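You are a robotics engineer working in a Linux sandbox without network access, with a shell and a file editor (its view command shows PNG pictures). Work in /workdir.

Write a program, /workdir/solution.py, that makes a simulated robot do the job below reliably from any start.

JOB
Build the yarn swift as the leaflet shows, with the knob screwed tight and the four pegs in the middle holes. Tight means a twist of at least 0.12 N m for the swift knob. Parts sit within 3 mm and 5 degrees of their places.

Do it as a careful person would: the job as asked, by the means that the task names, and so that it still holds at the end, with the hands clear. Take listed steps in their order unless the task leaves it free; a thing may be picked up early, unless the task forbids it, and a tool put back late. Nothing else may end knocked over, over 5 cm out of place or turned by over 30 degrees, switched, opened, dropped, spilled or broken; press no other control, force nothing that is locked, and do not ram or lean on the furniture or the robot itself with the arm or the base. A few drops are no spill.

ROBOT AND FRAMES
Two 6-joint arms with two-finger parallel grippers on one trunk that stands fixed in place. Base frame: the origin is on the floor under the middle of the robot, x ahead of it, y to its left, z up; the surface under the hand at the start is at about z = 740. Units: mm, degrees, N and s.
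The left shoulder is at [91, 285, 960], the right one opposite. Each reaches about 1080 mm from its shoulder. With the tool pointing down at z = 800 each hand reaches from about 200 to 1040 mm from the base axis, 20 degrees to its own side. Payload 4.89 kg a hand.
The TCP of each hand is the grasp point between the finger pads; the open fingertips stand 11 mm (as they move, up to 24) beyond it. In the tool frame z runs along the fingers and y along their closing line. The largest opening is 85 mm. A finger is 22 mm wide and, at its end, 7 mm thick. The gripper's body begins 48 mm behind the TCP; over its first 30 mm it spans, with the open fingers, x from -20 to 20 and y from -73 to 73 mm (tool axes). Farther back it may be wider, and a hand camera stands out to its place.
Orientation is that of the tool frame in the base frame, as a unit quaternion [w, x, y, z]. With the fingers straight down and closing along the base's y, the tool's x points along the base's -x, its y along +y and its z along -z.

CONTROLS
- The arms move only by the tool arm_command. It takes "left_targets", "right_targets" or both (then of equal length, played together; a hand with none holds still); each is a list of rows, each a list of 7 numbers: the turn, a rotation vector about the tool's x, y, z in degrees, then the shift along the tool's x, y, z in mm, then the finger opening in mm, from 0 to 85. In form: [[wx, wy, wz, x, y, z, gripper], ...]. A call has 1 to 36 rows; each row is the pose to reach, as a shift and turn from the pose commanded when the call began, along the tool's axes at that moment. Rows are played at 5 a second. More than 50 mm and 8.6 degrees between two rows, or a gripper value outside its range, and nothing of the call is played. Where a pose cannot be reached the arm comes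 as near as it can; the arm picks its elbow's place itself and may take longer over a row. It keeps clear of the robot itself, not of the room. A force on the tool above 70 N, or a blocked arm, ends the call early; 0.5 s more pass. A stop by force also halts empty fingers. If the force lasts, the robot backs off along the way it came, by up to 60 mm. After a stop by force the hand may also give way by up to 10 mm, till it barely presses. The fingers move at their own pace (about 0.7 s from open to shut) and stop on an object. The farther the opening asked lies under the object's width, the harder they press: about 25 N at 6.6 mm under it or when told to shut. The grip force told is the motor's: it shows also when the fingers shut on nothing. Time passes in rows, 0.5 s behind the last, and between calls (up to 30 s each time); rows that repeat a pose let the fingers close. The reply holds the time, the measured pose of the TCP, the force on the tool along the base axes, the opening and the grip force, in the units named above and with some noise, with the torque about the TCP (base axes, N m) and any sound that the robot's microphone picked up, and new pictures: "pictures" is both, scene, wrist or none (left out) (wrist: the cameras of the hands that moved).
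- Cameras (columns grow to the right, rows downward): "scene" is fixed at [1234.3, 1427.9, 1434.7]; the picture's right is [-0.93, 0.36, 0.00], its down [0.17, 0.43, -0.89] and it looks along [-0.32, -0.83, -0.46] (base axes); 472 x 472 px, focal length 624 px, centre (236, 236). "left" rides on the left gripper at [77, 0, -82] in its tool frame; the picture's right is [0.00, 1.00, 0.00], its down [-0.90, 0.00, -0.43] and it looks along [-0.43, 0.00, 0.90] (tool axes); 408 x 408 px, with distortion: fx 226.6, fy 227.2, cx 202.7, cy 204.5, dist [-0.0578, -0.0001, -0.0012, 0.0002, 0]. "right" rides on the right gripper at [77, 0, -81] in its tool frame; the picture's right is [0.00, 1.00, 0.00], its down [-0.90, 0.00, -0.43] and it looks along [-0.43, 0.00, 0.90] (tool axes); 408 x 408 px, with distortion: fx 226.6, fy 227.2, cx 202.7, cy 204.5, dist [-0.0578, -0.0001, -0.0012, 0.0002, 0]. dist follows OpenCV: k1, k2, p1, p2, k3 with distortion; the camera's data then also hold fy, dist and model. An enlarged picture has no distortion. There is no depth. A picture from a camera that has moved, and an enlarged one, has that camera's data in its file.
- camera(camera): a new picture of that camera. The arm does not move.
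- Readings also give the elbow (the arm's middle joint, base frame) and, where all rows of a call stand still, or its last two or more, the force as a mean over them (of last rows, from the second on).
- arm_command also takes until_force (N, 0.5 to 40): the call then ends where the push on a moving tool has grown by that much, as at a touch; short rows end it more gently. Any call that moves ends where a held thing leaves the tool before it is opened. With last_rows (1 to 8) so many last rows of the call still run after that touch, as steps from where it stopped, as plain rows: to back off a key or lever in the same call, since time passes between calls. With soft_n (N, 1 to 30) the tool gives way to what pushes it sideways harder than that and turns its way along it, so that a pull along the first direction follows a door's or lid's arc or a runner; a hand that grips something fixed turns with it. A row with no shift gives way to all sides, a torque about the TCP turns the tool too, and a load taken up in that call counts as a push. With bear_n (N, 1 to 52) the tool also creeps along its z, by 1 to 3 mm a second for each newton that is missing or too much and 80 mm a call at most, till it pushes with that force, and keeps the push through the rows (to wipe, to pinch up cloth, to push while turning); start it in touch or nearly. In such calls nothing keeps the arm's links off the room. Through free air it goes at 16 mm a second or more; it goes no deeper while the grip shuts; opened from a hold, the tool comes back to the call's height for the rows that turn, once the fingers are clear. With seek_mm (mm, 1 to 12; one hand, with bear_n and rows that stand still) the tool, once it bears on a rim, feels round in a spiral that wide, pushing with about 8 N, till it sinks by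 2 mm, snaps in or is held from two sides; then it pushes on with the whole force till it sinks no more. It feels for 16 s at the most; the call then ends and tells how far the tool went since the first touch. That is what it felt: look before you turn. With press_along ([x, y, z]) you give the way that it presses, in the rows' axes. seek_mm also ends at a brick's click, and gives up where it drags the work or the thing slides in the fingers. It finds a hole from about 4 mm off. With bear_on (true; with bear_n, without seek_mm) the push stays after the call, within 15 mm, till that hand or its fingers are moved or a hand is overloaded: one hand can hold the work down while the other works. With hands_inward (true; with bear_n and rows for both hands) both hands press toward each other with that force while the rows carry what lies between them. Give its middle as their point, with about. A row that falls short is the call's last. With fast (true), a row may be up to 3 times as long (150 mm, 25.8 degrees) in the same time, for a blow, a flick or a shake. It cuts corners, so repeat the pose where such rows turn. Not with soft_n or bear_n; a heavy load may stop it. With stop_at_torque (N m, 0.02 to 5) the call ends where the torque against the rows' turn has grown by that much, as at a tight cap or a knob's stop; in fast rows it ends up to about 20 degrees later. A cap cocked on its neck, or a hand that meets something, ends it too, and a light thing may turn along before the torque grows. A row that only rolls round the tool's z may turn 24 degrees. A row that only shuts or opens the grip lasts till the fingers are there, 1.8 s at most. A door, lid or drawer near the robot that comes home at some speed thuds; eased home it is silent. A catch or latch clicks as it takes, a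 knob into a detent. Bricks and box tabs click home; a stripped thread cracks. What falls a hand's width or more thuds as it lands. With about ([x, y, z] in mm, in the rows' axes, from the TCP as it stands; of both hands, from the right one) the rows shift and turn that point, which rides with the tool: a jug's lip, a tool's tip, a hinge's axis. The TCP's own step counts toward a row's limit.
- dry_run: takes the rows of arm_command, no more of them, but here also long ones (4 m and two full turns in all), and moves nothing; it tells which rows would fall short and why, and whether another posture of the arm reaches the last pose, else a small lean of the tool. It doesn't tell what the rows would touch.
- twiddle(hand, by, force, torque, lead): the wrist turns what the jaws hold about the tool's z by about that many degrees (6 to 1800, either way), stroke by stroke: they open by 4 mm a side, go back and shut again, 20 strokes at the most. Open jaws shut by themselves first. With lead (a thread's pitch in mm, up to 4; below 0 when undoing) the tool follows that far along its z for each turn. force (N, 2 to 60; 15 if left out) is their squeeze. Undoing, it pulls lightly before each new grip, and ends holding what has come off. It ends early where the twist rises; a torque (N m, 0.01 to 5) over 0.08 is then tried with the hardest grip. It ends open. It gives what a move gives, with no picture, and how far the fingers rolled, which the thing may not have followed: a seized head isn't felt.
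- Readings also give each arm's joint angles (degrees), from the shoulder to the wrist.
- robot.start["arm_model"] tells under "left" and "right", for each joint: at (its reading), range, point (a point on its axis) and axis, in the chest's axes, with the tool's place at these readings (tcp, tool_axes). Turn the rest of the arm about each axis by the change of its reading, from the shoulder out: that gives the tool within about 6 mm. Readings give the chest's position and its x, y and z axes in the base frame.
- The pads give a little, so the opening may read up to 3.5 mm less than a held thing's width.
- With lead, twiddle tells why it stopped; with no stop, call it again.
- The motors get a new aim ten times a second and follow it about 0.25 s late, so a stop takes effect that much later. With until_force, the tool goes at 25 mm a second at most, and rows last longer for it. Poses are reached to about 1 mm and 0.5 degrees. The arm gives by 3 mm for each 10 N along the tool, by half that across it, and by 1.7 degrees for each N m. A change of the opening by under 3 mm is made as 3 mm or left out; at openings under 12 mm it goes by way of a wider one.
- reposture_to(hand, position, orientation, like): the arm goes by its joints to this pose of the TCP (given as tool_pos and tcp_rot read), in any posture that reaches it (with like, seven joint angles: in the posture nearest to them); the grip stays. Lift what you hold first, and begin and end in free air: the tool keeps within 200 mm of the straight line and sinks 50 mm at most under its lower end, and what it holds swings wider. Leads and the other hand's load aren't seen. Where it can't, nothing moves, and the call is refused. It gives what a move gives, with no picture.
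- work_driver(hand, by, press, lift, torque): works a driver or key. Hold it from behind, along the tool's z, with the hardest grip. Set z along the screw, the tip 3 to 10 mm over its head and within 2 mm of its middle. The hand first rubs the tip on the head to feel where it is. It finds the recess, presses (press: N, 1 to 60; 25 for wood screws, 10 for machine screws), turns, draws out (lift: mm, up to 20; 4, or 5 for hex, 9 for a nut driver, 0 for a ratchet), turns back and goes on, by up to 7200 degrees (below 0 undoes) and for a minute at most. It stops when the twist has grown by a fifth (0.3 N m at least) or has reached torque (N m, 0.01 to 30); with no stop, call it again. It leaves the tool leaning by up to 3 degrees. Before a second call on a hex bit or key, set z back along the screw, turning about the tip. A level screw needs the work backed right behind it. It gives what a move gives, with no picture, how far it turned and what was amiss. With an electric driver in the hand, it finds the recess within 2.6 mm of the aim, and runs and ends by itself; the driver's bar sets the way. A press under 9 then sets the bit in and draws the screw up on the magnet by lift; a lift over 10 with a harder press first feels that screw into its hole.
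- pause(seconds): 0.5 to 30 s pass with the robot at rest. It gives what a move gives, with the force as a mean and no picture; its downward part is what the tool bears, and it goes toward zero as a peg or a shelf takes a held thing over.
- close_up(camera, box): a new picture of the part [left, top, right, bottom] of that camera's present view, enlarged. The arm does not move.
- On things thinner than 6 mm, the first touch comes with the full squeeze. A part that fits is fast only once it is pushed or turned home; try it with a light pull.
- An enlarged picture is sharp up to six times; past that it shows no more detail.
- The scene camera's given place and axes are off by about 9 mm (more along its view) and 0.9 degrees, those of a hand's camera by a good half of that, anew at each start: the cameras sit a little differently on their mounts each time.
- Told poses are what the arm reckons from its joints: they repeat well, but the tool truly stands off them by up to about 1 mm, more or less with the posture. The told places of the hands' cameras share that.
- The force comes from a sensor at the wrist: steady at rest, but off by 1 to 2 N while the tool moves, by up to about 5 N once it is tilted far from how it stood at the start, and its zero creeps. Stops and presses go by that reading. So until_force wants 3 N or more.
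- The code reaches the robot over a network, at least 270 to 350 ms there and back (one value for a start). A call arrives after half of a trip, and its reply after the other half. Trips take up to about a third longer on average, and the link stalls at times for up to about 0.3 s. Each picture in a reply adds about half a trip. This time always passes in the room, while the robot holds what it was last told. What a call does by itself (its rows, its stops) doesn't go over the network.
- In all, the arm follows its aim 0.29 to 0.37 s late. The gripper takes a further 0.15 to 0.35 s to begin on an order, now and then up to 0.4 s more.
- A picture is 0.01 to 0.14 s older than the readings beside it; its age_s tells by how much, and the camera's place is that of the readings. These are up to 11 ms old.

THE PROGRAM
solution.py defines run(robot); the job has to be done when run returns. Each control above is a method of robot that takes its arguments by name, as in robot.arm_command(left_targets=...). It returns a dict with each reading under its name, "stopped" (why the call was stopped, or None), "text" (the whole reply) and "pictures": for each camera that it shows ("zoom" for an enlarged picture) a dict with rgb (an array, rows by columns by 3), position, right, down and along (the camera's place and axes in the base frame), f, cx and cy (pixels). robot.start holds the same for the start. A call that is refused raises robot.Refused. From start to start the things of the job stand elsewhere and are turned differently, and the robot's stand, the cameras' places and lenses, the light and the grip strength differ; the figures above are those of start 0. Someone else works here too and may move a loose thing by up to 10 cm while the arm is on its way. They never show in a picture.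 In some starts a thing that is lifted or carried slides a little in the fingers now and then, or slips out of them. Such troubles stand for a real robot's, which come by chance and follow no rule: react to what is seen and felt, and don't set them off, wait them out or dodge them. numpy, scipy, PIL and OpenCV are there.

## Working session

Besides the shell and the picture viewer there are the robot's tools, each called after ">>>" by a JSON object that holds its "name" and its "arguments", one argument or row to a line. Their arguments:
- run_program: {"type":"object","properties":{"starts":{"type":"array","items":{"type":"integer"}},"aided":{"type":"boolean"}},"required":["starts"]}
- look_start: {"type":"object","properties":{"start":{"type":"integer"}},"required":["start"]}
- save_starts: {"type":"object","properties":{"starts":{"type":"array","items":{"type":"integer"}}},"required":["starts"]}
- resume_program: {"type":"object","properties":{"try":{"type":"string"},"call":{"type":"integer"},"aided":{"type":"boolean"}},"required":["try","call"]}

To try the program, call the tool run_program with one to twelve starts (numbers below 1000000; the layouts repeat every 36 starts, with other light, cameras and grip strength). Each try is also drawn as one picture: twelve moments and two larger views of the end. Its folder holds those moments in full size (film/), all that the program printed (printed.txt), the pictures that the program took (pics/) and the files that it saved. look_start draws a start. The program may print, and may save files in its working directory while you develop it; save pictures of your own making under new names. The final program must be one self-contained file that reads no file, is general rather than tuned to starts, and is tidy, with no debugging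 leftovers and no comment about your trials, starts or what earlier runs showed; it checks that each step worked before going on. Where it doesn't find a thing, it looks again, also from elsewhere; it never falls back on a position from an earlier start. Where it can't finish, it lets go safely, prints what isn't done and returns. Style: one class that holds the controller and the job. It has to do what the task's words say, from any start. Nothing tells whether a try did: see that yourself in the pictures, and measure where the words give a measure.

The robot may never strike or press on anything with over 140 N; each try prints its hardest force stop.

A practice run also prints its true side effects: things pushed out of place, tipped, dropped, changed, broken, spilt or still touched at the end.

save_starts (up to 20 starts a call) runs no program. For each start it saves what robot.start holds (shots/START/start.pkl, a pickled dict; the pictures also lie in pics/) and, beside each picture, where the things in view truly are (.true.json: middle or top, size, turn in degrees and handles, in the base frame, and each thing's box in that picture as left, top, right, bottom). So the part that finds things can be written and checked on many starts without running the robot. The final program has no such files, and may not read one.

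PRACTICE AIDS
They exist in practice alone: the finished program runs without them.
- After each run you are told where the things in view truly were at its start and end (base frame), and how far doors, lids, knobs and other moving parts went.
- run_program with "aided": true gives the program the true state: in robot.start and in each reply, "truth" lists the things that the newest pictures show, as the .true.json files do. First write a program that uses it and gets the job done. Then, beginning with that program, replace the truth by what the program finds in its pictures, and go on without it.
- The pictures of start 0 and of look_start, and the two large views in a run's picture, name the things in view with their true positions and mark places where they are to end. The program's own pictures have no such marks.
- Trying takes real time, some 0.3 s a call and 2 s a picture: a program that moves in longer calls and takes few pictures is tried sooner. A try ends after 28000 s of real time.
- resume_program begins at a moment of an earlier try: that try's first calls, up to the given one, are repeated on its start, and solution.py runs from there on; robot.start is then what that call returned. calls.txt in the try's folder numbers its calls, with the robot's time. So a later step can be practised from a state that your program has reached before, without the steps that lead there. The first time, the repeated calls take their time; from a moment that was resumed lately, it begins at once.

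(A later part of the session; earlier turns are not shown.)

View /workdir/tmp/m.png

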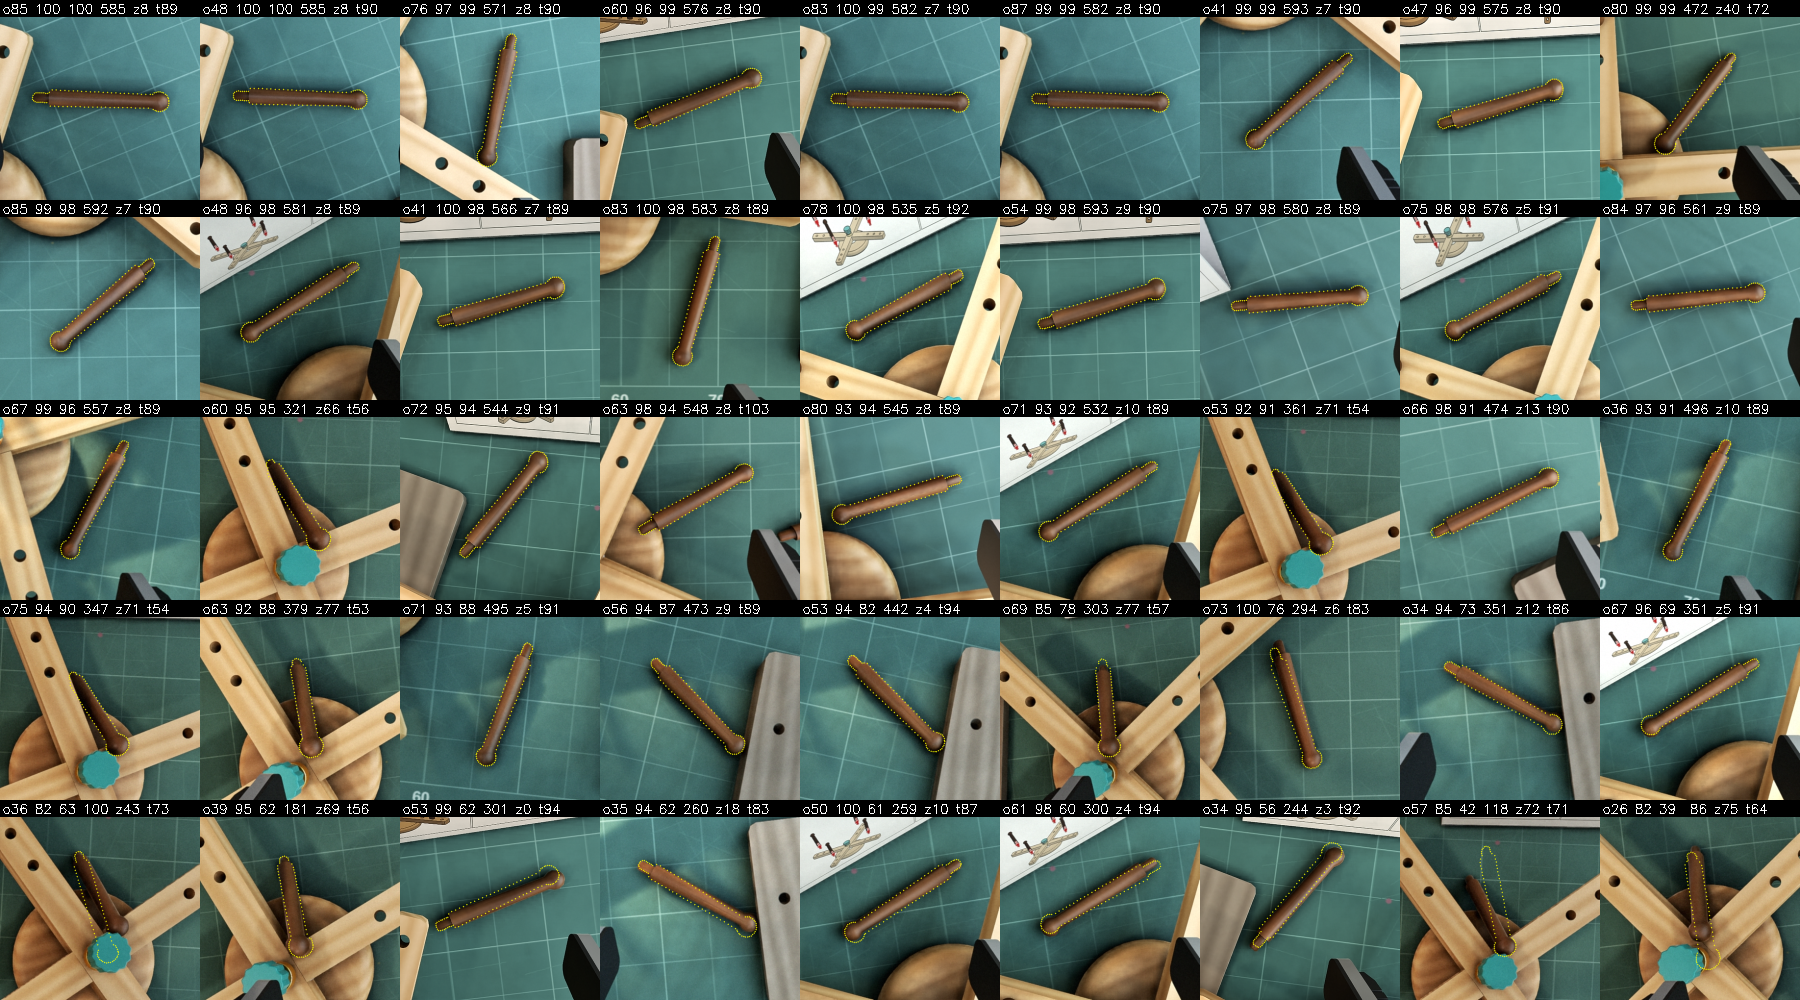

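```bash
cd /workdir; cat src/a_head.py src/c_move.py
```

```text
"""Builds the yarn swift, working with the left hand and its camera. Units: mm, degrees, N."""
import itertools
from functools import partial
from types import SimpleNamespace as Record

import cv2
import numpy as np
from scipy import ndimage
from scipy.optimize import least_squares
from scipy.spatial.transform import Rotation

UP = np.array([0.0, 0.0, 1.0])


class SwiftBuilder:
    """Sight, motion and the steps of the leaflet.

    A thing is a record of its kind, place p and axes R. Its origin is the middle of its
    underside (of a peg: the middle of the ball). An attitude of the hand is (yaw, roll, lean);
    with a positive lean the fingers point toward the camera's side.
    """

    ARMS = ('lower arm', 'upper arm')
    DISCS = ('bush', 'collar', 'knob')
    HOLES = (-170, -135, -100, 100, 135, 170)
    # Outlines: convex solids as lists of (radius, height), rims as (x, radius, height).
    PEG = [[(9.5 * np.cos(a), 9.5 * np.sin(a)) for a in np.linspace(-1.5, 1.5, 17)],
           [(6.5, -7), (7.9, -105.5)], [(4.5, -105.5), (4.5, -119), (3, -121.5)]]
    SOLIDS = {
        'base': [[(74.6, 1.8), (76.15, 20.4), (74.6, 24.7)]],
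        'spindle': [[(4, 71.6), (4, 77.4), (2.95, 80)]],
        'peg': PEG,
        'seated peg': PEG[:2],
        'fallen peg': PEG,
        'fallen bush': [[(19.9, 0.2), (19.9, 13.8)]],
        'fallen collar': [[(12.85, 0.3), (12.85, 8.7)]],
        'fallen knob': [[(15.6, 9.5), (15.6, 21.5)], [(9.9, 0), (9.9, 9.5)]],
    }
    RIMS = {
        'bush': [(0, 19.9, 13.8), (0, 4.25, 13.2)],
        'collar': [(0, 12.85, 8.6), (0, 4.25, 8)],
        'knob': [(0, 15, 20.5)],
        'fallen bush': [(0, 19.9, 13.8), (0, 4.25, 13.2)],
        'fallen collar': [(0, 12.85, 8.6), (0, 4.25, 8)],
        'fallen knob': [(0, 15, 21.5), (0, 9.85, 0), (0, 4.2, 0)],
        'arm': [(x, 5.2, 18) for x in HOLES],
        'lower arm': [(x, 5.2, 18) for x in HOLES] + [(0, 4.3, 9)],
        'upper arm': [(x, 5.2, 18) for x in HOLES] + [(0, 4.3, 18)],
    }
    # Length, width and height of each part, and where its underside belongs over the table.
    SIZE = {'base': (152, 152, 32), 'bush': (40, 40, 14), 'collar': (26, 26, 9),
            'knob': (32, 32, 22), 'lower arm': (380, 32, 18), 'upper arm': (380, 32, 18),
            'arm': (380, 32, 18), 'arm on edge': (380, 18, 32), 'peg': (19, 19, 0), 'spindle': (8, 8, 80)}
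    SEAT = {'bush': 32, 'lower arm': 46, 'upper arm': 46, 'collar': 64, 'knob': 73}
    SPINDLE = 80
    SHOULDER, TIP = 105.5, 121.5    # of a peg, under the middle of its ball
    YIELD = 5                       # how far the hand runs on, and the swift gives, till a peg's touch is felt
    EYE = (77, 0, -82)              # the camera's place in the tool frame
    SUPPORTS = (20, 0, 9, 32)       # peg board, table, arm board, base
    PITCH, TIGHT = 1.25, 0.2        # the knob's thread, and the twist to give it
    AWKWARD = 25                    # the cost from which on the base had better stand elsewhere
    TRIES = 8

    def __init__(self, robot):
        self.robot = robot
        self.reading = robot.start
        self.shoulder = np.array(robot.start['chest position']) + robot.start['arm_model']['left']['point'][0]
        self.opening = 85.0
        self.mount = np.zeros(6)    # shift and turn of the camera against its told place
        self.table = 740.0
        self.base = None
        self.held = None            # the load, in the tool frame
        self.taken_at = None        # the pose of the hand where it took the load
        self.loose = {}             # parts that wait, where they were last seen
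        self.pegs = []              # pegs that stand in their board
        self.built = {}             # parts on the spindle
        self.seated = {}            # pegs in the arms, by (arm, side)
        self.leaflet = np.zeros((0, 3))
        self.bumps = []             # where the fingertips met something unforeseen
        self.setbacks = []          # poses of the hand in which the present step has failed

    # ------------------------------------------------------------------ moving

    def pose(self):
        w, x, y, z = self.reading['left_tcp_rot']
        return np.array(self.reading['left_tool_pos'], float), Rotation.from_quat([x, y, z, w]).as_matrix()

    def gap(self):
        return self.reading['left_finger_gap']

    def attitude(self):
        yaw, roll, lean = Rotation.from_matrix(self.pose()[1] * [-1, 1, -1]).as_euler('ZXY', degrees=True)
        joints = self.reading['left_joint angles']
        wound = joints[6] - joints[0]
        return np.array([wound + (yaw - wound + 180) % 360 - 180, roll, lean])

    def pan(self, point):
        """The way the arm points when its wrist is over this point."""
        way = (point - self.shoulder)[:2]
        return self.bearing(way) + np.degrees(np.arcsin(134 / max(np.linalg.norm(way), 140)))

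    def wrist(self, p, attitude):
        """The middle of the first wrist joint for a pose of the hand, and the way the arm points."""
        along = self.axes(attitude)[:, 2]
        pan = self.pan(p - 242 * along)
        link = np.cross(along, self.heading(pan + 90))
        return p - 242 * along - 100 * link / np.linalg.norm(link), pan

    def reach(self, p, attitude):
        """How much farther the arm could stretch, or fold, from this pose."""
        wrist, pan = self.wrist(p, attitude)
        stretch = 811 - np.hypot((wrist - self.shoulder) @ self.heading(pan), wrist[2] - self.shoulder[2])
        return min(stretch, np.linalg.norm((p - 242 * self.axes(attitude)[:, 2] - self.shoulder)[:2]) - 185)

    def posture(self, p, attitude, spare=0):
        """The attitude with its yaw wound into the wrist's range; None if the pose is out of reach."""
        pan = self.wrist(p, attitude)[1]
        twist = (attitude[0] - pan + 180) % 360 - 180
        if abs(twist) > 163 or self.reach(p, attitude) < spare:
            return None
        return np.array([pan + twist, attitude[1], attitude[2]])

    def command(self, rows, **options):
        """Plays rows of (turn, shift). True if the touch asked for ended them."""
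        targets = [[*map(float, row), self.opening] for row in rows]
        self.reading = self.robot.arm_command(left_targets=targets, **options)
        stopped = self.reading['stopped']
        touched = bool(stopped) and 'as was asked' in stopped
        if self.held and stopped and not touched:
            self.reading = self.robot.pause(seconds=1.5)
        if self.held and not self.grips(self.held.kind):
            lost, self.held = self.in_hand(), None
            self.reading = self.robot.pause(seconds=1.5)
            self.loose[lost.kind] = self.thing(lost.kind, np.r_[lost.p[:2], self.table],
                                               self.turned(self.bearing(lost.R[:, 0])))
            raise RuntimeError(f'the {lost.kind} has left the fingers')
        if stopped and not touched and 'seek_mm' not in options:
            raise RuntimeError(f'the arm was stopped: {stopped}')
        return touched

    def grips(self, kind):
        width = self.SIZE[kind][1]
        least = (0.8 if width > 20 else 0.55) * width
        return self.reading['left_grasp_force'] > 5 and least < self.gap() < width + 4

    def move(self, p=None, attitude=None, pace=40, rest=2, **options):
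        """A straight move; pace is the longest row. True if the touch asked for ended it."""
        (p0, R0), a0 = self.pose(), self.attitude()
        shift = np.zeros(3) if p is None else p - p0
        turn = np.zeros(3) if attitude is None else attitude - a0
        count = int(max(np.linalg.norm(shift) / pace, abs(turn).sum() / 8)) + 1
        parts = (np.arange(count) + 0.5) / count if count > 2 else np.arange(1, count) / count
        way = [(p0 + k * shift, self.axes(a0 + k * turn)) for k in [*parts, 1]]
        while way:
            piece, way = way[:21], way[21:]
            rows = [[*Rotation.from_matrix(R0.T @ R).as_rotvec(degrees=True), *R0.T @ (q - p0)] for q, R in piece]
            if self.command(rows + rows[-1:] * (0 if way else rest), **options):
                return True
            p0, R0 = piece[-1]
            if np.linalg.norm(self.pose()[0] - p0) > 15:
                raise RuntimeError('the hand does not get where it should')
        return False

    def lift(self, height, **options):
        return self.move(self.pose()[0] + height * UP, **options)

    def settle(self, p, attitude):
        """Goes to a pose in free air and takes out what the arm misses it by."""
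        self.move(p, attitude, pace=25)
        if np.linalg.norm(self.pose()[0] - p) > 0.4:
            self.move(p, attitude)
        if np.linalg.norm(self.pose()[0] - p) > 3:
            raise RuntimeError('the hand does not get where it should')

    def set_fingers(self, opening):
        if opening == 0 or abs(opening - self.gap()) > 2:
            self.opening = float(opening)
            self.command(np.zeros((3, 6)))

    def move_right(self, p, attitude, opening):
        """A straight move of the right hand, which else only waits. True if it got there."""
        w, x, y, z = self.reading['right_tcp_rot']
        back = Rotation.from_quat([x, y, z, w]).inv()
        turn = (back * Rotation.from_matrix(self.axes(attitude))).as_rotvec(degrees=True)
        shift = back.apply(p - self.reading['right_tool_pos'])
        count = int(max(np.linalg.norm(shift) / 25, np.linalg.norm(turn) / 7)) + 1
        rows = [[*map(float, np.r_[turn, shift] * min(k / count, 1)), opening] for k in range(1, count + 5)]
        self.reading = self.robot.arm_command(right_targets=rows)
        return np.linalg.norm(p - self.reading['right_tool_pos']) < 5

    def park_right_hand(self):
        self.move_right(self.shoulder * [1, -1, 1] + [320, 0, 120], (0, 0, 0), 85)

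    def cloud(self, thing):
        """Points on a thing's surface."""
        length, width, height = self.SIZE[thing.kind]
        if thing.kind == 'peg':
            points = np.vstack([self.ring(9, z, count=6) for z in np.arange(8, -self.SHOULDER, -10)])
        elif 'arm' in thing.kind:
            points = self.corners([np.linspace(-190, 190, 48), (-width / 2, 0, width / 2), (0, height)])
        else:
            points = np.vstack([self.ring(k * length / 2, height, count=length // 3) for k in (0.5, 1)])
        if thing.kind == 'base':
            points = np.vstack([points, self.ring(76, 12), np.outer(np.arange(40, self.SPINDLE + 1, 8), UP)])
        return thing.p + points @ thing.R.T

    def obstacles(self, *besides):
        """Points on all that is known to stand about."""
        things = (self.base, *self.built.values(), *self.loose.values(), *self.pegs, *self.seated.values())
        clouds = [self.cloud(thing) for thing in things if thing and all(thing is not other for other in besides)]
        return np.vstack([self.leaflet, *self.bumps, *clouds])

    @staticmethod
    def box_distance(points, box):
        low, high = np.array(box, float).T
        return np.linalg.norm(np.maximum(np.maximum(low - points, points - high), 0), axis=1).min(initial=1e3)

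    def clearance(self, p, attitude, gap, points, load=None):
        """How near the hand and wrist, and the load if one is given, come to the points and the table."""
        R = self.axes(attitude)
        half, tip = gap / 2, self.fingertip(gap)
        knuckles = min(half + 53, 73)
        body = [((-20, 20), (-knuckles, knuckles), (-105, -45)), ((-39, 39), (0, 39), (-300, -90)),
                ((-54, 0), (0, 17), (-120, -84)), ((0, 98), (0, 16), (-125, -79))]
        fingers = [((-11, 11), (half, half + 8), (tip - 39, tip)), ((-11, 11), (half, half + 14), (tip - 39, tip - 6)),
                   ((-16, 16), (half, half + 26), (tip - 55, tip - 33))]
        local = (points[np.linalg.norm(points - p, axis=1) < 330] - p) @ R
        folded = np.column_stack([local[:, 0], abs(local[:, 1]), local[:, 2]])
        room = min(self.box_distance(folded, box) for box in body + fingers)
        room = min(room, p[2] - self.table - 5 + min((self.corners(box) @ R[2]).min() for box in body))
        wrist, pan = self.wrist(p, attitude)
        if wrist[2] < self.table + 260:
            axle = ((0, 0), (0, 140), (0, 0))
            room = min(room, self.box_distance((points - wrist) @ self.turned(pan), axle) - 62)
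        if load:
            lowest = p[2] + ((load.p + self.corners(self.box(load.kind)) @ load.R.T) @ R[2]).min()
            room = min(room, self.box_distance((local - load.p) @ load.R, self.box(load.kind)),
                       max(lowest - self.table - 15, 8))
        return room

    def nearer(self, p, pull):
        """The point drawn toward the shoulder, if it lies far out, where the arm cannot rise high."""
        inward = (self.shoulder - p) * [1, 1, 0]
        far = np.linalg.norm(inward)
        return p + inward / far * np.clip(far - 600, 0, pull)

    def route(self, p, attitude):
        """Poses on the shortest way up, across and down that stays in reach and clear of everything.

        A load rather goes higher than nearer to the robot, where the table ends.
        """
        p0, a0, points = self.pose()[0], self.attitude(), self.obstacles()
        heights, best = range(0, 241, 30), (-np.inf, None)
        ways = itertools.product(heights, heights, (0, 50, 100, 200))
        for rise, fall, pull in sorted(ways, key=lambda way: np.dot(way, (1, 1, 4 if self.held else 1))):
            start, end = p0 + rise * UP, p + fall * UP
            stops = [(start, a0), (self.nearer(start, pull), a0), (self.nearer(end, pull), attitude), (end, attitude)]
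            room = 15
            for q, a in self.poses_along(stops):
                room = min(room, self.clearance(q, a, self.gap(), points, self.held))
                room -= 100 * (self.reach(q, a) < min(self.reach(p0, a0), 0) - 3)
                if room <= best[0]:
                    break
            else:
                best = room, stops
                if room >= 15:
                    break
        return best[1] + [(p, attitude)]

    @staticmethod
    def poses_along(stops):
        for (p0, a0), (p1, a1) in zip(stops, stops[1:]):
            count = int(max(np.linalg.norm(p1 - p0) / 15, abs(a1 - a0).sum() / 5)) + 1
            for k in np.linspace(0, 1, count):
                yield p0 + k * (p1 - p0), a0 + k * (a1 - a0)

    def travel(self, p, attitude):
        """Goes to a pose by a clear route. Where it comes down close by something, it feels its way."""
        last = self.pose()[0], self.attitude()
        close = self.clearance(p, attitude, self.gap(), self.obstacles()) < 25
        for q, a in self.route(p, attitude):
            there = np.array_equal(q, p)
            feel = dict(until_force=12) if there and close and q[2] < last[0][2] - 10 else {}
            if np.linalg.norm(q - last[0]) > 1 or abs(a - last[1]).max() > 0.5:
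                if self.move(q, a, pace=5 if feel else 35 if self.held else 45, rest=2 * there, **feel):
                    raise self.setback('the hand met something on its way down')
            last = q, a

    def setback(self, words):
        """The error for a failure in the present pose, which later tries will rather not take."""
        self.setbacks.append((self.pose()[0], self.attitude()))
        return RuntimeError(words)

    def awkwardness(self, p, attitude, gap, points, headroom):
        """What speaks against a pose: little reach to spare, little room. Infinite if it cannot be done."""
        if self.posture(p, attitude) is None or self.reach(p + headroom * UP, attitude) < 0:
            return np.inf
        room = self.clearance(p, attitude, gap, points)
        if room <= 0:
            return np.inf
        return max(12 - self.reach(p, attitude), 0) / 6 + 1.5 * max(14 - room, 0) + 50 * (room < 3)

    def best_pose(self, offers, gap, points, headroom):
        """Of offers (cost, place, attitude, ...) the cheapest that is in reach and has room, or None."""
        best, least, yaw = None, np.inf, self.attitude()[0]
        for cost, p, attitude, *rest in offers:
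            attitude = self.posture(p, attitude) if cost < least else None
            if attitude is not None:
                cost += abs(attitude[0] - yaw) / 90 + self.awkwardness(p, attitude, gap, points, headroom)
                cost += 20 * sum(np.linalg.norm((p - q)[:2]) < 15 and abs(attitude - a).sum() < 25
                                 for q, a in self.setbacks)
                if cost < least:
                    best, least = (p, attitude, *rest), cost
        return best

    def best_hold(self, offers, width, gap, points):
        """The best of offers for taking a thing of this width, with nothing else between the pads."""
        free = [offer for offer in offers if self.clearance(*offer[1:3], width, points) > 0]
        return self.best_pose(free, gap, points, 45)

    def carrying(self, p, yaw):
        """The pose of the hand, turned to yaw, in which the load stands upright at p."""
        up = self.held.R[:, 2]
        attitude = np.array([yaw, np.degrees(np.arcsin(up[1])), np.degrees(np.arctan2(up[0], -up[2]))])
        return p - self.axes(attitude) @ self.held.p, attitude

    def take(self, thing, p, attitude, short=4):
        """From just over a thing: goes down round it, or so much short of that, shuts, and notes how it lies."""
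        self.settle(np.r_[p[:2], self.pose()[0][2]], attitude)
        if self.move(p, attitude, pace=5, until_force=5):
            if self.pose()[0][2] > p[2] + short:
                tips = self.corners([(-6, 6), (-self.gap() / 2 - 4, self.gap() / 2 + 4), [self.fingertip(self.gap())]])
                self.bumps.append(self.pose()[0] + tips @ self.pose()[1].T)
                raise self.setback(f'the fingers met something beside the {thing.kind}')
            self.lift(1)
        self.set_fingers(0)
        if not self.grips(thing.kind):
            self.set_fingers(self.SIZE[thing.kind][1] + 16)
            raise self.setback(f'the fingers missed the {thing.kind}')
        self.note_in_hand(thing)
        # The pads centre the thing and square it to themselves.
        middle = self.held.p + self.held.R[:, 2] * self.SIZE[thing.kind][2] / 2
        up = self.held.R[:, 2] * [1, 0, 1]
        up /= np.linalg.norm(up)
        self.held.R = np.column_stack([np.cross([0, -1, 0], up), [0, -1, 0], up])
        self.held.p = middle * [1, 0, 1] - up * self.SIZE[thing.kind][2] / 2
        self.taken_at = self.pose()[0], self.attitude()
        self.loose.pop(thing.kind, None)

    def release(self, back=45):
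        """Opens a little and draws the fingers off the thing, which is returned as it was left."""
        thing, self.held = self.in_hand(), None
        self.set_fingers(self.SIZE[thing.kind][1] + 14)
        p, R = self.pose()
        self.move(p + back * np.cross(R[:, 1], np.cross(UP, R[:, 1])), pace=20)
        return thing

    def put_down(self, p, attitude):
        """Sets the load down where the hand, in this pose, has it on its support."""
        attitude = self.posture(p, attitude, -10)
        if attitude is None:
            raise RuntimeError(f'the place for the {self.held.kind} is out of reach')
        self.travel(p + 30 * UP, attitude)
        self.settle(p + 22 * UP, attitude)
        self.lift(-50, pace=3, until_force=4)
        thing = self.release()
        self.loose[thing.kind] = thing

    def put_back(self):
        if self.held:
            self.put_down(*self.taken_at)

    def draw_out(self):
        """Lifts the load, after sliding it out from under whatever is over it."""
        p, attitude, points = self.pose()[0] + 2 * UP, self.attitude(), self.obstacles()

        def room(way):
            stops = [(p + way / 8, attitude), (p + way, attitude), (p + way + 70 * UP, attitude)]
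            return min(min(self.clearance(q, a, self.gap(), points, self.held), self.reach(q, a) + 8, 6)
                       for q, a in self.poses_along(stops))

        ways = [np.zeros(3)] + [far * self.heading(way) for far in (25, 50, 90, 140) for way in range(0, 360, 30)]
        way = max(ways, key=lambda way: room(way) - np.linalg.norm(way) / 100)
        if way.any():
            self.lift(2, rest=0)
            self.move(p + way, pace=6, until_force=8)
        self.lift(40, pace=6, until_force=10)
```

```bash
cd /workdir; sed -n 1,480p src/d_job.py
```

```text
    # ------------------------------------------------------------------ looking about

    def look_down(self, point, height=400, side=1):
        """A picture from straight over a point, or from as near to that as the arm gets."""
        point = np.array([max(point[0], self.shoulder[0] + 300), point[1], self.table + height])
        inward = self.heading(self.bearing(self.shoulder - point))
        for pull in sorted(range(-150, 900, 15), key=abs):
            for twist in (135, 150):
                attitude = np.array([self.pan(point) + side * twist, 0, 25])
                eye = point + pull * inward + 0.2 * height * self.heading(attitude[0])
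                p = eye - self.axes(attitude) @ self.EYE
                attitude = self.posture(p, attitude, 5)
                if attitude is not None:
                    self.travel(p, attitude)
                    if not self.held:
                        self.set_fingers(85)
                    return self.look()
        raise RuntimeError('the arm cannot get over the table')

    def sweep(self):
        """Places from which the camera covers the table in front of the left arm."""
        rows = ((470, -25), (690, -8), (900, 8), (830, -28), (620, -48), (600, 22), (900, 28))
        return [self.shoulder + far * self.heading(way) for far, way in rows]

    def overviews(self, last=None, height=380):
        """Pictures over the place where a thing was last seen, then round it, then of the whole table."""
        if last is not None:
            yield self.look_down(last.p, height)
            yield self.look_down(last.p, 410, -1)
            for way in (0, 120, 240):
                yield self.look_down(last.p + 140 * self.heading(self.pan(last.p) + way + 60))
        for point in self.sweep():
            yield self.look_down(point)

    def take_stock(self, pic):
        """Notes the small parts that a picture shows. Returns the pegs in their board among them."""
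        for kind in self.DISCS:
            if kind not in self.built:
                for disc in self.spot_discs(pic, kind)[:1]:
                    if disc.match > 0.75:
                        self.loose[kind] = self.on_support(pic, disc, 15)
        others = [(self.base, 90)] * bool(self.base) + [(peg, 45) for peg in self.seated.values()]
        found = [peg for peg in self.spot_pegs(pic) if all(self.apart(peg, other) > far for other, far in others)]
        missed = [peg for peg in self.pegs if all(self.apart(peg, other) > 25 for other in found)]
        left = 4 - len(self.seated)
        self.pegs = found[:left] + (missed if len(found) < left else [])
        return found[:left]

    def on_support(self, pic, thing, within):
        """The thing moved along its line of sight onto the nearest thing that it can lie on."""
        height = self.SIZE[thing.kind][2] * UP
        z = min((self.table + s for s in self.SUPPORTS), key=lambda z: abs(z - thing.p[2]))
        if abs(z - thing.p[2]) > within or self.tilt(thing) > 1:
            return thing
        return self.thing(thing.kind, self.at_height(pic, thing.p + height, z + height[2]) - height, thing.R)

    def base_on_table(self, pic):
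        base = self.spot_base(pic)
        return base and self.thing('base', self.at_height(pic, base.p + 25 * UP, self.table + 25) - 25 * UP)

    def find_base(self):
        for pic in self.overviews(self.base):
            base = self.base_on_table(pic)
            if base:
                self.note_swift(base.p)
                return pic
        raise RuntimeError('the base is nowhere to be seen')

    def find_swift(self):
        """Finds the base again, with the arms that are on it."""
        if 'lower arm' in self.built:
            for pic in self.overviews(self.base):
                arms = self.arms_on_seat(pic)
                if arms:
                    self.note_arm(min(arms, key=lambda arm: self.apart(arm, self.base)))
                    return
        self.find_base()

    def arms_on_seat(self, pic):
        seat = self.table + self.SEAT['lower arm']
        arms = self.spot_arms(self.past(pic, self.seated.values()), seat)
        return [arm for arm in arms if abs(arm.p[2] - seat) < 4.5 and self.tilt(arm) < 3]

    def note_swift(self, p, turn=0):
        """Notes that the spindle stands at p, and that all on it has turned."""
        for thing in (self.base, *self.built.values()):
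            thing.p, thing.R = np.r_[p[:2], thing.p[2]], self.turned(turn) @ thing.R
        for hole, peg in self.seated.items():
            peg.p = self.hole(*hole) + self.SHOULDER * UP

    def note_arm(self, arm):
        """Takes a new sighting of one of the arms on the spindle."""
        period = 90 if 'upper arm' in self.built else 180
        turn = self.bearing(self.built['lower arm'].R.T @ arm.R[:, 0])
        self.note_swift(arm.p, (turn + period / 2) % period - period / 2)

    def hole(self, kind, side):
        """The mouth of an arm's middle hole."""
        arm = self.built[kind]
        return arm.p + arm.R @ [135 * side, 0, 18]

    def note_leaflet(self, pic):
        """Marks the leaflet, which leans back from its foot, as something to keep clear of."""
        ground = self.ground(pic)
        paper = ground.pale & (np.linalg.norm(ground.grid - self.base.p, axis=2) > 100)
        paper = ndimage.binary_fill_holes(ndimage.binary_closing(paper, iterations=3))
        paper = ndimage.binary_opening(paper, iterations=5)
        for thing in self.pegs + list(self.loose.values()):
            labels = ndimage.label(paper)[0]
            near = np.linalg.norm((ground.grid - thing.p)[..., :2], axis=2) < 30
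            paper &= ~np.isin(labels, labels[near])
        rise = np.minimum(1.5 * 3 * ndimage.distance_transform_edt(~ground.bare), 260)
        self.leaflet = (ground.grid + rise[..., None] * UP)[::4, ::4][paper[::4, ::4]]

    # ------------------------------------------------------------------ step 1: bearings

    def get_bearings(self):
        """Clears the right hand away, finds the parts, and sights the camera in on the base."""
        self.park_right_hand()
        self.mount = np.zeros(6)
        survey = []
        for point in self.sweep():
            survey.append(self.look_down(point))
            self.base = self.base_on_table(survey[-1]) or self.base
            self.take_stock(survey[-1])
            if self.base and len(survey) >= 3:
                break
        if not self.base:
            raise RuntimeError('the base is nowhere to be seen')
        self.sight_in()
        for pic in survey:
            self.take_stock(pic)
            for arm in self.spot_arms(pic, self.table + 9):
                self.loose.setdefault('lower arm', self.thing('lower arm', arm.p, arm.R))
        self.note_leaflet(self.look_down(self.base.p))
        for pic in itertools.islice(self.over_pegs(), 4):
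            if len(self.take_stock(pic)) == 4:
                break

    def over_pegs(self):
        """Pictures over the pegs in their board, then round them, then of the whole table."""
        return self.overviews(self.thing('peg', np.mean([peg.p for peg in self.pegs], 0)) if self.pegs else None, 360)

    def sight_in(self):
        """Works out how the camera sits on its mount from five views of base and spindle."""
        sightings, points = [], self.obstacles()
        pan = self.pan(self.base.p)
        for back, height, yaw, lean in ((0, 130, 150, 30), (25, 200, 80, 0), (0, 120, 0, 0),
                                        (45, 160, -70, 0), (60, 190, 20, -20)):
            offers = [(more + abs(turn), self.base.p + (height + more) * UP - (back + more) * self.heading(pan),
                       (pan + yaw + turn, 0, lean)) for more in (0, 20, 40, 60) for turn in (0, -20, 20)]
            choice = self.best_pose(offers, 85, points, 0)
            if choice:
                self.travel(*choice)
                pic = self.look()
                base = self.spot_base(pic)
                if base:
                    sightings.append((pic, self.enlarge(pic, base.p + 76 * UP, 24), base.p))
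        if len(sightings) < 4:
            raise RuntimeError('the base cannot be made out')
        base = self.reconcile(sightings)
        if base.pieces < 8 or abs(base.p[2] - self.table) > 12:
            raise RuntimeError('the views of the base do not agree')
        self.mount, self.table, self.base = base.mount, base.p[2], self.thing('base', base.p)

    def reconcile(self, sightings):
        """The one base, and the camera's mount, that explain sightings (picture, close-up, apparent place)."""
        def misfit(x):
            gaps = [x[2:] / [4, 6, 6, 12, 1, 1, 1] - [self.table / 4, 0, 0, 0, 0, 0, 0]]
            for pic, _, place in sightings:
                (eye, axes), (told, told_axes) = self.camera(pic, x[3:]), self.camera(pic)
                gaps.append((axes @ (x[:3] - eye) - told_axes @ (place - told)) / [0.5, 0.5, 1.5])
            return np.concatenate(gaps)

        x = least_squares(misfit, np.r_[self.base.p, self.mount], loss='soft_l1').x
        views = [view for pic, close, _ in sightings for view in ((pic, 'base'), (close, 'spindle'))]
        self.mount = x[3:]
        base = self.fit(views[::2], self.thing('base', x[:3]), (5, 5, 3, 0, 0, 0), 4, calibrate=True)
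        self.mount = base.mount
        return self.fit(views, base, (5, 5, 3, 0, 0, 0), 2.5, calibrate=True) if base.match > 0.6 else base

    def beside_the_cross(self):
        """Points on the things that will still stand about once the arms are on the spindle."""
        return self.obstacles(self.base, *self.built.values(), *map(self.loose.get, ('bush', *self.ARMS)))

    def site_cost(self, centre):
        """How awkward it would be to build the swift with its spindle here."""
        points = self.beside_the_cross()
        turning = max(self.awkwardness(centre + 110 * UP, (self.pan(centre) + twist, 0, 0), 60, points, 90)
                      for twist in range(-150, 151, 50))
        return turning if np.isinf(turning) else turning + min(self.cross_costs(centre, range(0, 360, 10)))

    def make_room(self):
        """Slides the base by its spindle to a better place nearby, if it stands in an awkward one."""
        here = self.site_cost(self.base.p)
        if here < self.AWKWARD:
            return
        ground = self.ground(self.look_down(self.base.p))
        own = np.linalg.norm(ground.grid - self.base.p, axis=2) < 100
        room = self.depth_in(ground, ~ground.covered | own)
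        shifts = [far * self.heading(way) for far in (20, 40, 65, 90, 120) for way in range(0, 360, 30)]
        sites = [(self.site_cost(self.base.p + shift) + np.linalg.norm(shift) / 6, shift)
                 for shift in shifts if min(room(self.base.p + np.outer([0.5, 1], shift))) > 84]
        cost, shift = min(sites, key=lambda site: site[0], default=(np.inf, None))
        if cost >= here:
            return
        self.put_back()
        self.find_base()
        top, offers = self.base.p + 70 * UP, []
        for yaw, lean in itertools.product(range(0, 360, 15), (0, 20, 40)):
            offers.append((lean / 5, top - 12 * self.axes((yaw, 0, lean))[:, 2], (yaw, 0, lean)))
        choice = self.best_pose(offers, 34, self.obstacles(self.base, *self.built.values()), 45)
        if not choice:
            raise RuntimeError('the base is out of reach')
        p, attitude = choice
        self.set_fingers(34)
        self.travel(p + 45 * UP, attitude)
        if not self.check_spindle(self.look()):
            raise RuntimeError('the spindle cannot be made out')
        self.take(self.thing('spindle', self.base.p), p + self.base.p + 70 * UP - top, attitude)
        try:
            self.move(self.pose()[0] + shift + 1.5 * UP, pace=4, until_force=15)
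        finally:
            self.held = None
            self.set_fingers(34)
            self.lift(45, pace=20)
            self.loose.pop('spindle', None)
        self.base.p = self.base.p + shift
        self.note_leaflet(self.find_base())

    # ------------------------------------------------------------------ fetching parts

    def fetch_disc(self, kind):
        """Finds the bush, collar or knob, stands it up if it has fallen over, and takes it from above."""
        for _ in range(5):
            disc, pic = self.find_disc(kind)
            if self.tilt(disc) > 1:
                self.right_disc(disc)
            else:
                self.take_disc(disc, pic)
            if self.held:
                return
        raise RuntimeError(f'the {kind} cannot be picked up')

    def take_disc(self, disc, first):
        kind, offers = disc.kind, []
        _, width, height = self.SIZE[kind]
        ahead = max(21 - height, 7)    # leaning pads hold a thin part only with their low corner
        for yaw, lean in itertools.product(range(0, 360, 10), (0, 15, 30)):
            R = self.axes((yaw, 0, lean))
            sink = 1.5 + max(height - 16, 0) + 11 * np.sin(np.radians(lean))
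            p = disc.p + sink * UP - self.fingertip(width) * R[:, 2] + ahead * R[:, 2] * [1, 1, 0]
            hidden = self.behind_pegs(p + 45 * UP + R @ self.EYE, disc.p + self.ring(width / 2, height)).mean()
            if hidden < 0.55:
                offers.append((2 * lean + 30 * hidden, p, (yaw, 0, lean)))
        choice = self.best_hold(offers, width, width + 16, self.obstacles(disc))
        if not choice:
            self.nudge(disc)
            return
        p, attitude = choice
        aslant = kind == 'knob' and attitude[2] > 0    # the knob can be turned only if it is held square
        spots = self.open_mat(disc) if aslant else None
        self.set_fingers(width + 16)
        self.travel(p + 45 * UP, attitude)
        close = self.enlarge(self.look(), disc.p + height * UP, width / 2 + 12)
        near = self.fit([(close, kind)], disc, (5, 5, 3, 0, 0, 0), 10)
        if near.match < 0.7:
            raise self.setback(f'the {kind} is no longer where it was')
        both = self.fit([(first, kind), (close, kind)], near, (5, 5, 5, 0, 0, 0), 2)
        near = self.on_support(close, both if both.match > 0.6 else near, 3)
        near = self.fit([(close, kind)], near, (2, 2, 0, 0, 0, 0), 2)
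        self.take(near, p + near.p - disc.p, attitude)
        self.lift(35, pace=15, rest=0)
        if aslant:
            self.set_aside(spots)

    def find_disc(self, kind):
        """The bush, collar or knob, and the close-up that showed it."""
        _, width, height = self.SIZE[kind]
        for pic in self.overviews(self.loose.get(kind), 330):
            self.take_stock(pic)
            for disc in self.disc_guesses(pic, kind):
                close = self.enlarge(pic, disc.p + height * UP, width)
                flat = self.fit([(close, kind)], disc, (5, 5, 10, 0, 0, 0), 4)
                if kind == 'knob' or flat.match < 0.78:
                    fallen = self.fit_fallen_disc(close, disc)
                    if self.tilt(fallen) > 8 and fallen.match > max(0.65, flat.match * (self.tilt(fallen) < 135)):
                        fallen = self.measure_fallen(fallen, close)
                        if fallen:
                            return fallen, close
                        break
                if flat.match >= 0.78 and -12 < flat.p[2] - self.table < 85:
                    self.loose[kind] = self.on_support(close, flat, 6)
                    return self.loose[kind], close
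        raise RuntimeError(f'the {kind} is nowhere to be seen')

    def loose_arms(self, pic):
        """The arms that lie about more or less flat, each named for the side that its notch is on."""
        seat, arms = self.thing('arm', self.base.p + self.SEAT['lower arm'] * UP), []
        for arm in self.spot_arms(pic, self.table + 9) + self.spot_arms(pic, seat.p[2]):
            if 'lower arm' not in self.built or self.apart(arm, seat) > 8 or arm.p[2] > seat.p[2] + 4.5:
                if all(self.apart(arm, other) > 15 for other in arms):
                    arm.kind = self.notch_side(pic, arm)
                    arms.append(self.on_support(pic, arm, 4.5))
        return arms

    def find_arm_on_edge(self, first, flat):
        """An arm that a picture shows on its edge, measured from another side too; or None."""
        flat = flat + [self.built[kind] for kind in self.ARMS if kind in self.built]
        for arm in self.spot_arms_on_edge(first):
            if all(self.apart(arm, other) > 25 for other in flat):
                away = np.copysign(60, (arm.p - first['position']) @ arm.R[:, 1])
                pic = self.look_down(arm.p + away * arm.R[:, 1], 330)
                arm = self.fit([(first, arm.kind), (pic, arm.kind)], arm, (8, 8, 8, 0, 3, 3), 8)
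                if arm.match > 0.6 and arm.p[2] > self.table - 12:
                    if all(self.apart(arm, other) > 25 for other in self.loose_arms(pic)):
                        return self.notch_to_the_left(pic, arm)
        return None

    def find_arm(self, kind):
        """Notes the loose arms. Returns the one to deal with, what it is meant to be, and the last picture.

        That is an 'arm on edge' if there is one, and a mere 'arm' if it lies the wrong way up.
        """
        mate = self.ARMS[kind == 'lower arm']
        count, arms = 2 - (mate in self.built), []
        for odd in {'arm', 'arm on edge'} & set(self.loose):
            self.loose[mate if kind in self.loose and count == 2 else kind] = self.loose.pop(odd)
        last = self.loose.get(kind)
        for pic in self.overviews(last):
            seen = self.loose_arms(pic)
            arms = seen + [arm for arm in arms if all(self.apart(arm, other) > 15 for other in seen)]
            arms.sort(key=lambda arm: (arm.kind != kind, self.apart(arm, last or self.base)))
            if len(arms) >= count and arms[0].kind != kind:
                pic = self.look_down(arms[0].p, 330, -1)
                arms[0].kind = kind if self.notch_side(pic, arms[0]) == kind else 'arm'
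            found = bool(arms) and arms[0].kind != mate
            if count == 2 and len(arms) > found:
                self.loose[mate] = self.thing(mate, arms[-1].p, arms[-1].R)
            if found:
                self.loose.pop(kind, None)
                self.loose[arms[0].kind] = arms[0]
            on_edge = len(arms) < count and self.find_arm_on_edge(pic, arms)
            if on_edge:
                self.loose.pop(mate if found else kind, None)
                self.loose[on_edge.kind] = on_edge
                return on_edge, mate if found else kind, pic
            if found:
                return arms[0], kind, pic
        raise RuntimeError(f'the {kind} is nowhere to be seen')

    def arm_hold(self, arm, side, offset, roll, lean):
        """The pose of the hand on an arm, offset from its middle, the fingers pointing to that."""
        _, width, height = self.SIZE[arm.kind]
        R = self.axes((90 + 90 * side, roll, lean))
        tips = np.vstack([self.corners([(-11, 11), (-gap / 2 - 7, gap / 2 + 7), [self.fingertip(gap)]])
                          for gap in (width, width + 14)])
        rise = -(tips @ R[2]).min() - 8
        way = side * arm.R[:, 0]
        return (arm.p + arm.R @ ([-offset * side, 0, height - 9] + R[:, 2] * rise / R[2, 2]),
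                np.array([self.bearing(way) + 180, roll, lean + np.degrees(np.arcsin(way[2]))]))

    def in_reach(self, arm):
        return any(self.posture(*self.arm_hold(arm, side, 34, 0, 30), spare=22) is not None for side in (1, -1))

    def best_arm_hold(self, arm, offsets, rolls, leans, points=None):
        manners = itertools.product((1, -1), offsets, rolls, leans)
        offers = [(m[1] / 15 + 2 * abs(m[2]) + (m[3] - 30) / 3, *self.arm_hold(arm, *m), m) for m in manners]
        points = self.obstacles(arm) if points is None else points
        return self.best_pose(offers, self.SIZE[arm.kind][1] + 14, points, 45)

    def take_arm(self, arm, hold):
        p, attitude, manner = hold
        lies_flat = arm.p[2] < self.table + 21 and self.tilt(arm) < 1
        self.set_fingers(self.SIZE[arm.kind][1] + 14)
        self.travel(p + 45 * UP, attitude)
        views = [(self.look(), arm.kind)]
        near = self.fit(views, arm, (5, 5, 4, 0, 0 if lies_flat else 3, 2), 10)
        if lies_flat and abs(near.p[2] - arm.p[2]) < 3:
            near.p[2] = arm.p[2]
        if near.match < 0.8:
            near = max(near, self.fit(views, arm, (5, 5, 4, 10, 3, 2), 10), key=lambda fit: fit.match)
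        if near.match < 0.4 if arm.kind == 'arm on edge' else near.pieces < 3:
            raise self.setback(f'the {arm.kind} is no longer where it was')
        # An arm that lies aslant rolls level between the pads.
        near = self.arm_along(arm.kind, self.middle(near), near.R[:, 0])
        p, exact = self.arm_hold(near, *manner)
        self.take(near, p, attitude + (exact - attitude + 180) % 360 - 180, short=10)

    def fetch_arm(self, kind):
        """Picks an arm up beside its notch, having laid it better first if the hand cannot get there."""
        for _ in range(5):
            arm, meant, pic = self.find_arm(kind)
            if arm.kind == 'arm on edge':
                self.lay_flat(arm, meant)
                continue
            hold = self.best_arm_hold(arm, [34], [0], (30, 35))
            if hold:
                self.take_arm(arm, hold)
                self.lift(40, pace=12, rest=0)
                if arm.kind == kind:
                    return
                self.turn_over()
                self.put_back()
                continue
            place = None if self.in_reach(arm) else self.nearer_place(arm, self.ground(pic))
            other = self.loose.get(self.ARMS[kind == 'lower arm'])
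            if not place:
                self.shift_arm(arm, self.free_place(arm))
            elif other and self.arm_distance(place, other) < 25:
                self.shift_arm(other, self.free_place(other, place))
            else:
                self.shift_arm(arm, place)
        raise RuntimeError(f'the {kind} cannot be brought into reach')

    def arm_distance(self, arm, other):
        edges = other.p + self.corners([np.linspace(-190, 190, 39), (-16, 16), [9]]) @ other.R.T
        return self.box_distance((edges - arm.p) @ arm.R, ((-190, 190), (-16, 16), (-99, 99)))

    def shifted(self, arm, across, along, turn=0):
        """The arm moved toward the robot, across its length and along it, and laid level."""
        R = self.turned(self.bearing(arm.R[:, 0]))
        toward = np.sign(R.T @ (self.shoulder - arm.p))
        return self.thing(arm.kind, arm.p + R @ ([along, across, 0] * toward), self.turned(turn) @ R)

    def nearer_place(self, arm, ground):
        """The nearest place on the same surface where the arm can be taken by its middle, or None."""
        on_board = arm.p[2] > self.table + 4
        surface = ground.grid[ground.covered if on_board else ground.bare]
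        for across, along in sorted(itertools.product(range(0, 161, 10), range(0, 101, 10)), key=np.linalg.norm):
            place = self.shifted(arm, across, along)
            if (across or along) and self.in_reach(place):
                under = abs((surface - place.p) @ place.R)
                if not across or ((under[:, 0] < 60) & (under[:, 1] < 20)).sum() > 0.85 * 120 * 40 / 9:
                    return place
        return None

    def free_place(self, arm, wanted=None):
        """Bare table where an arm can wait, in reach and out of the way of the place wanted."""
        ground = self.ground(self.look_down((arm.p + self.base.p) / 2, 420))
        free, bare = self.depth_in(ground, ~ground.covered), self.depth_in(ground, ground.bare)
        stations = np.linspace(-190, 190, 39)
        places = []
        for across, along, turn in itertools.product(range(-240, 241, 8), range(-180, 181, 20),
                                                     (0, -6, 6, -12, 12, -30, 30, -60, 60, 90)):
            place = self.shifted(arm, across, along, turn)
            place.p[2] = self.table
            line = place.p + np.outer(stations, place.R[:, 0])
            room = (free(line) - np.where(abs(stations) < 95, 34, 16)).min()
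            if room > 2 and bare(line[11:-11]).min() > 12:
                from_base = min(np.linalg.norm(line - self.base.p, axis=1).min(), 200)
                cost = 0.05 * (abs(along) + abs(across)) + 0.3 * abs(turn) - 5 * min(room, 14) - 0.3 * from_base
                places.append((cost, place))
        others = self.obstacles(arm)
        for _, place in sorted(places, key=lambda place: place[0]):
            if self.in_reach(place) and (not wanted or self.arm_distance(place, wanted) > 30):
                if self.best_arm_hold(place, [34], [0], (30, 35), others):
                    return place
        raise RuntimeError(f'there is no room to lay the {arm.kind} aside')

    def shift_arm(self, arm, place):
        """Carries an arm to a place; one that can only be held by its end is slid there."""
        hold = self.best_arm_hold(arm, (34, 55, 75), range(-8, 9, 2), (30, 35))
        if hold:
            self.take_arm(arm, hold)
            self.lift(30, pace=12, rest=0)
            side, *manner = hold[2]
            ends = [self.arm_hold(place, way, *manner) for way in (side, -side)]
            self.put_down(*min(ends, key=lambda end: max(self.awkwardness(*end, 46, self.obstacles(), 30), 20)))
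            return
        hold = self.best_arm_hold(arm, (75, 110, 150, 170), range(-20, 21, 2), (30, 40))
        if not hold:
            self.nudge(arm)
            return
        self.take_arm(arm, hold)
        self.move(self.pose()[0] + (place.p - arm.p) * [1, 1, 0] + UP, pace=5, until_force=12)
        self.loose[arm.kind] = self.thing(arm.kind, np.r_[self.release().p[:2], place.p[2]], arm.R)

    def holding_arm(self, middle, attitude):
```

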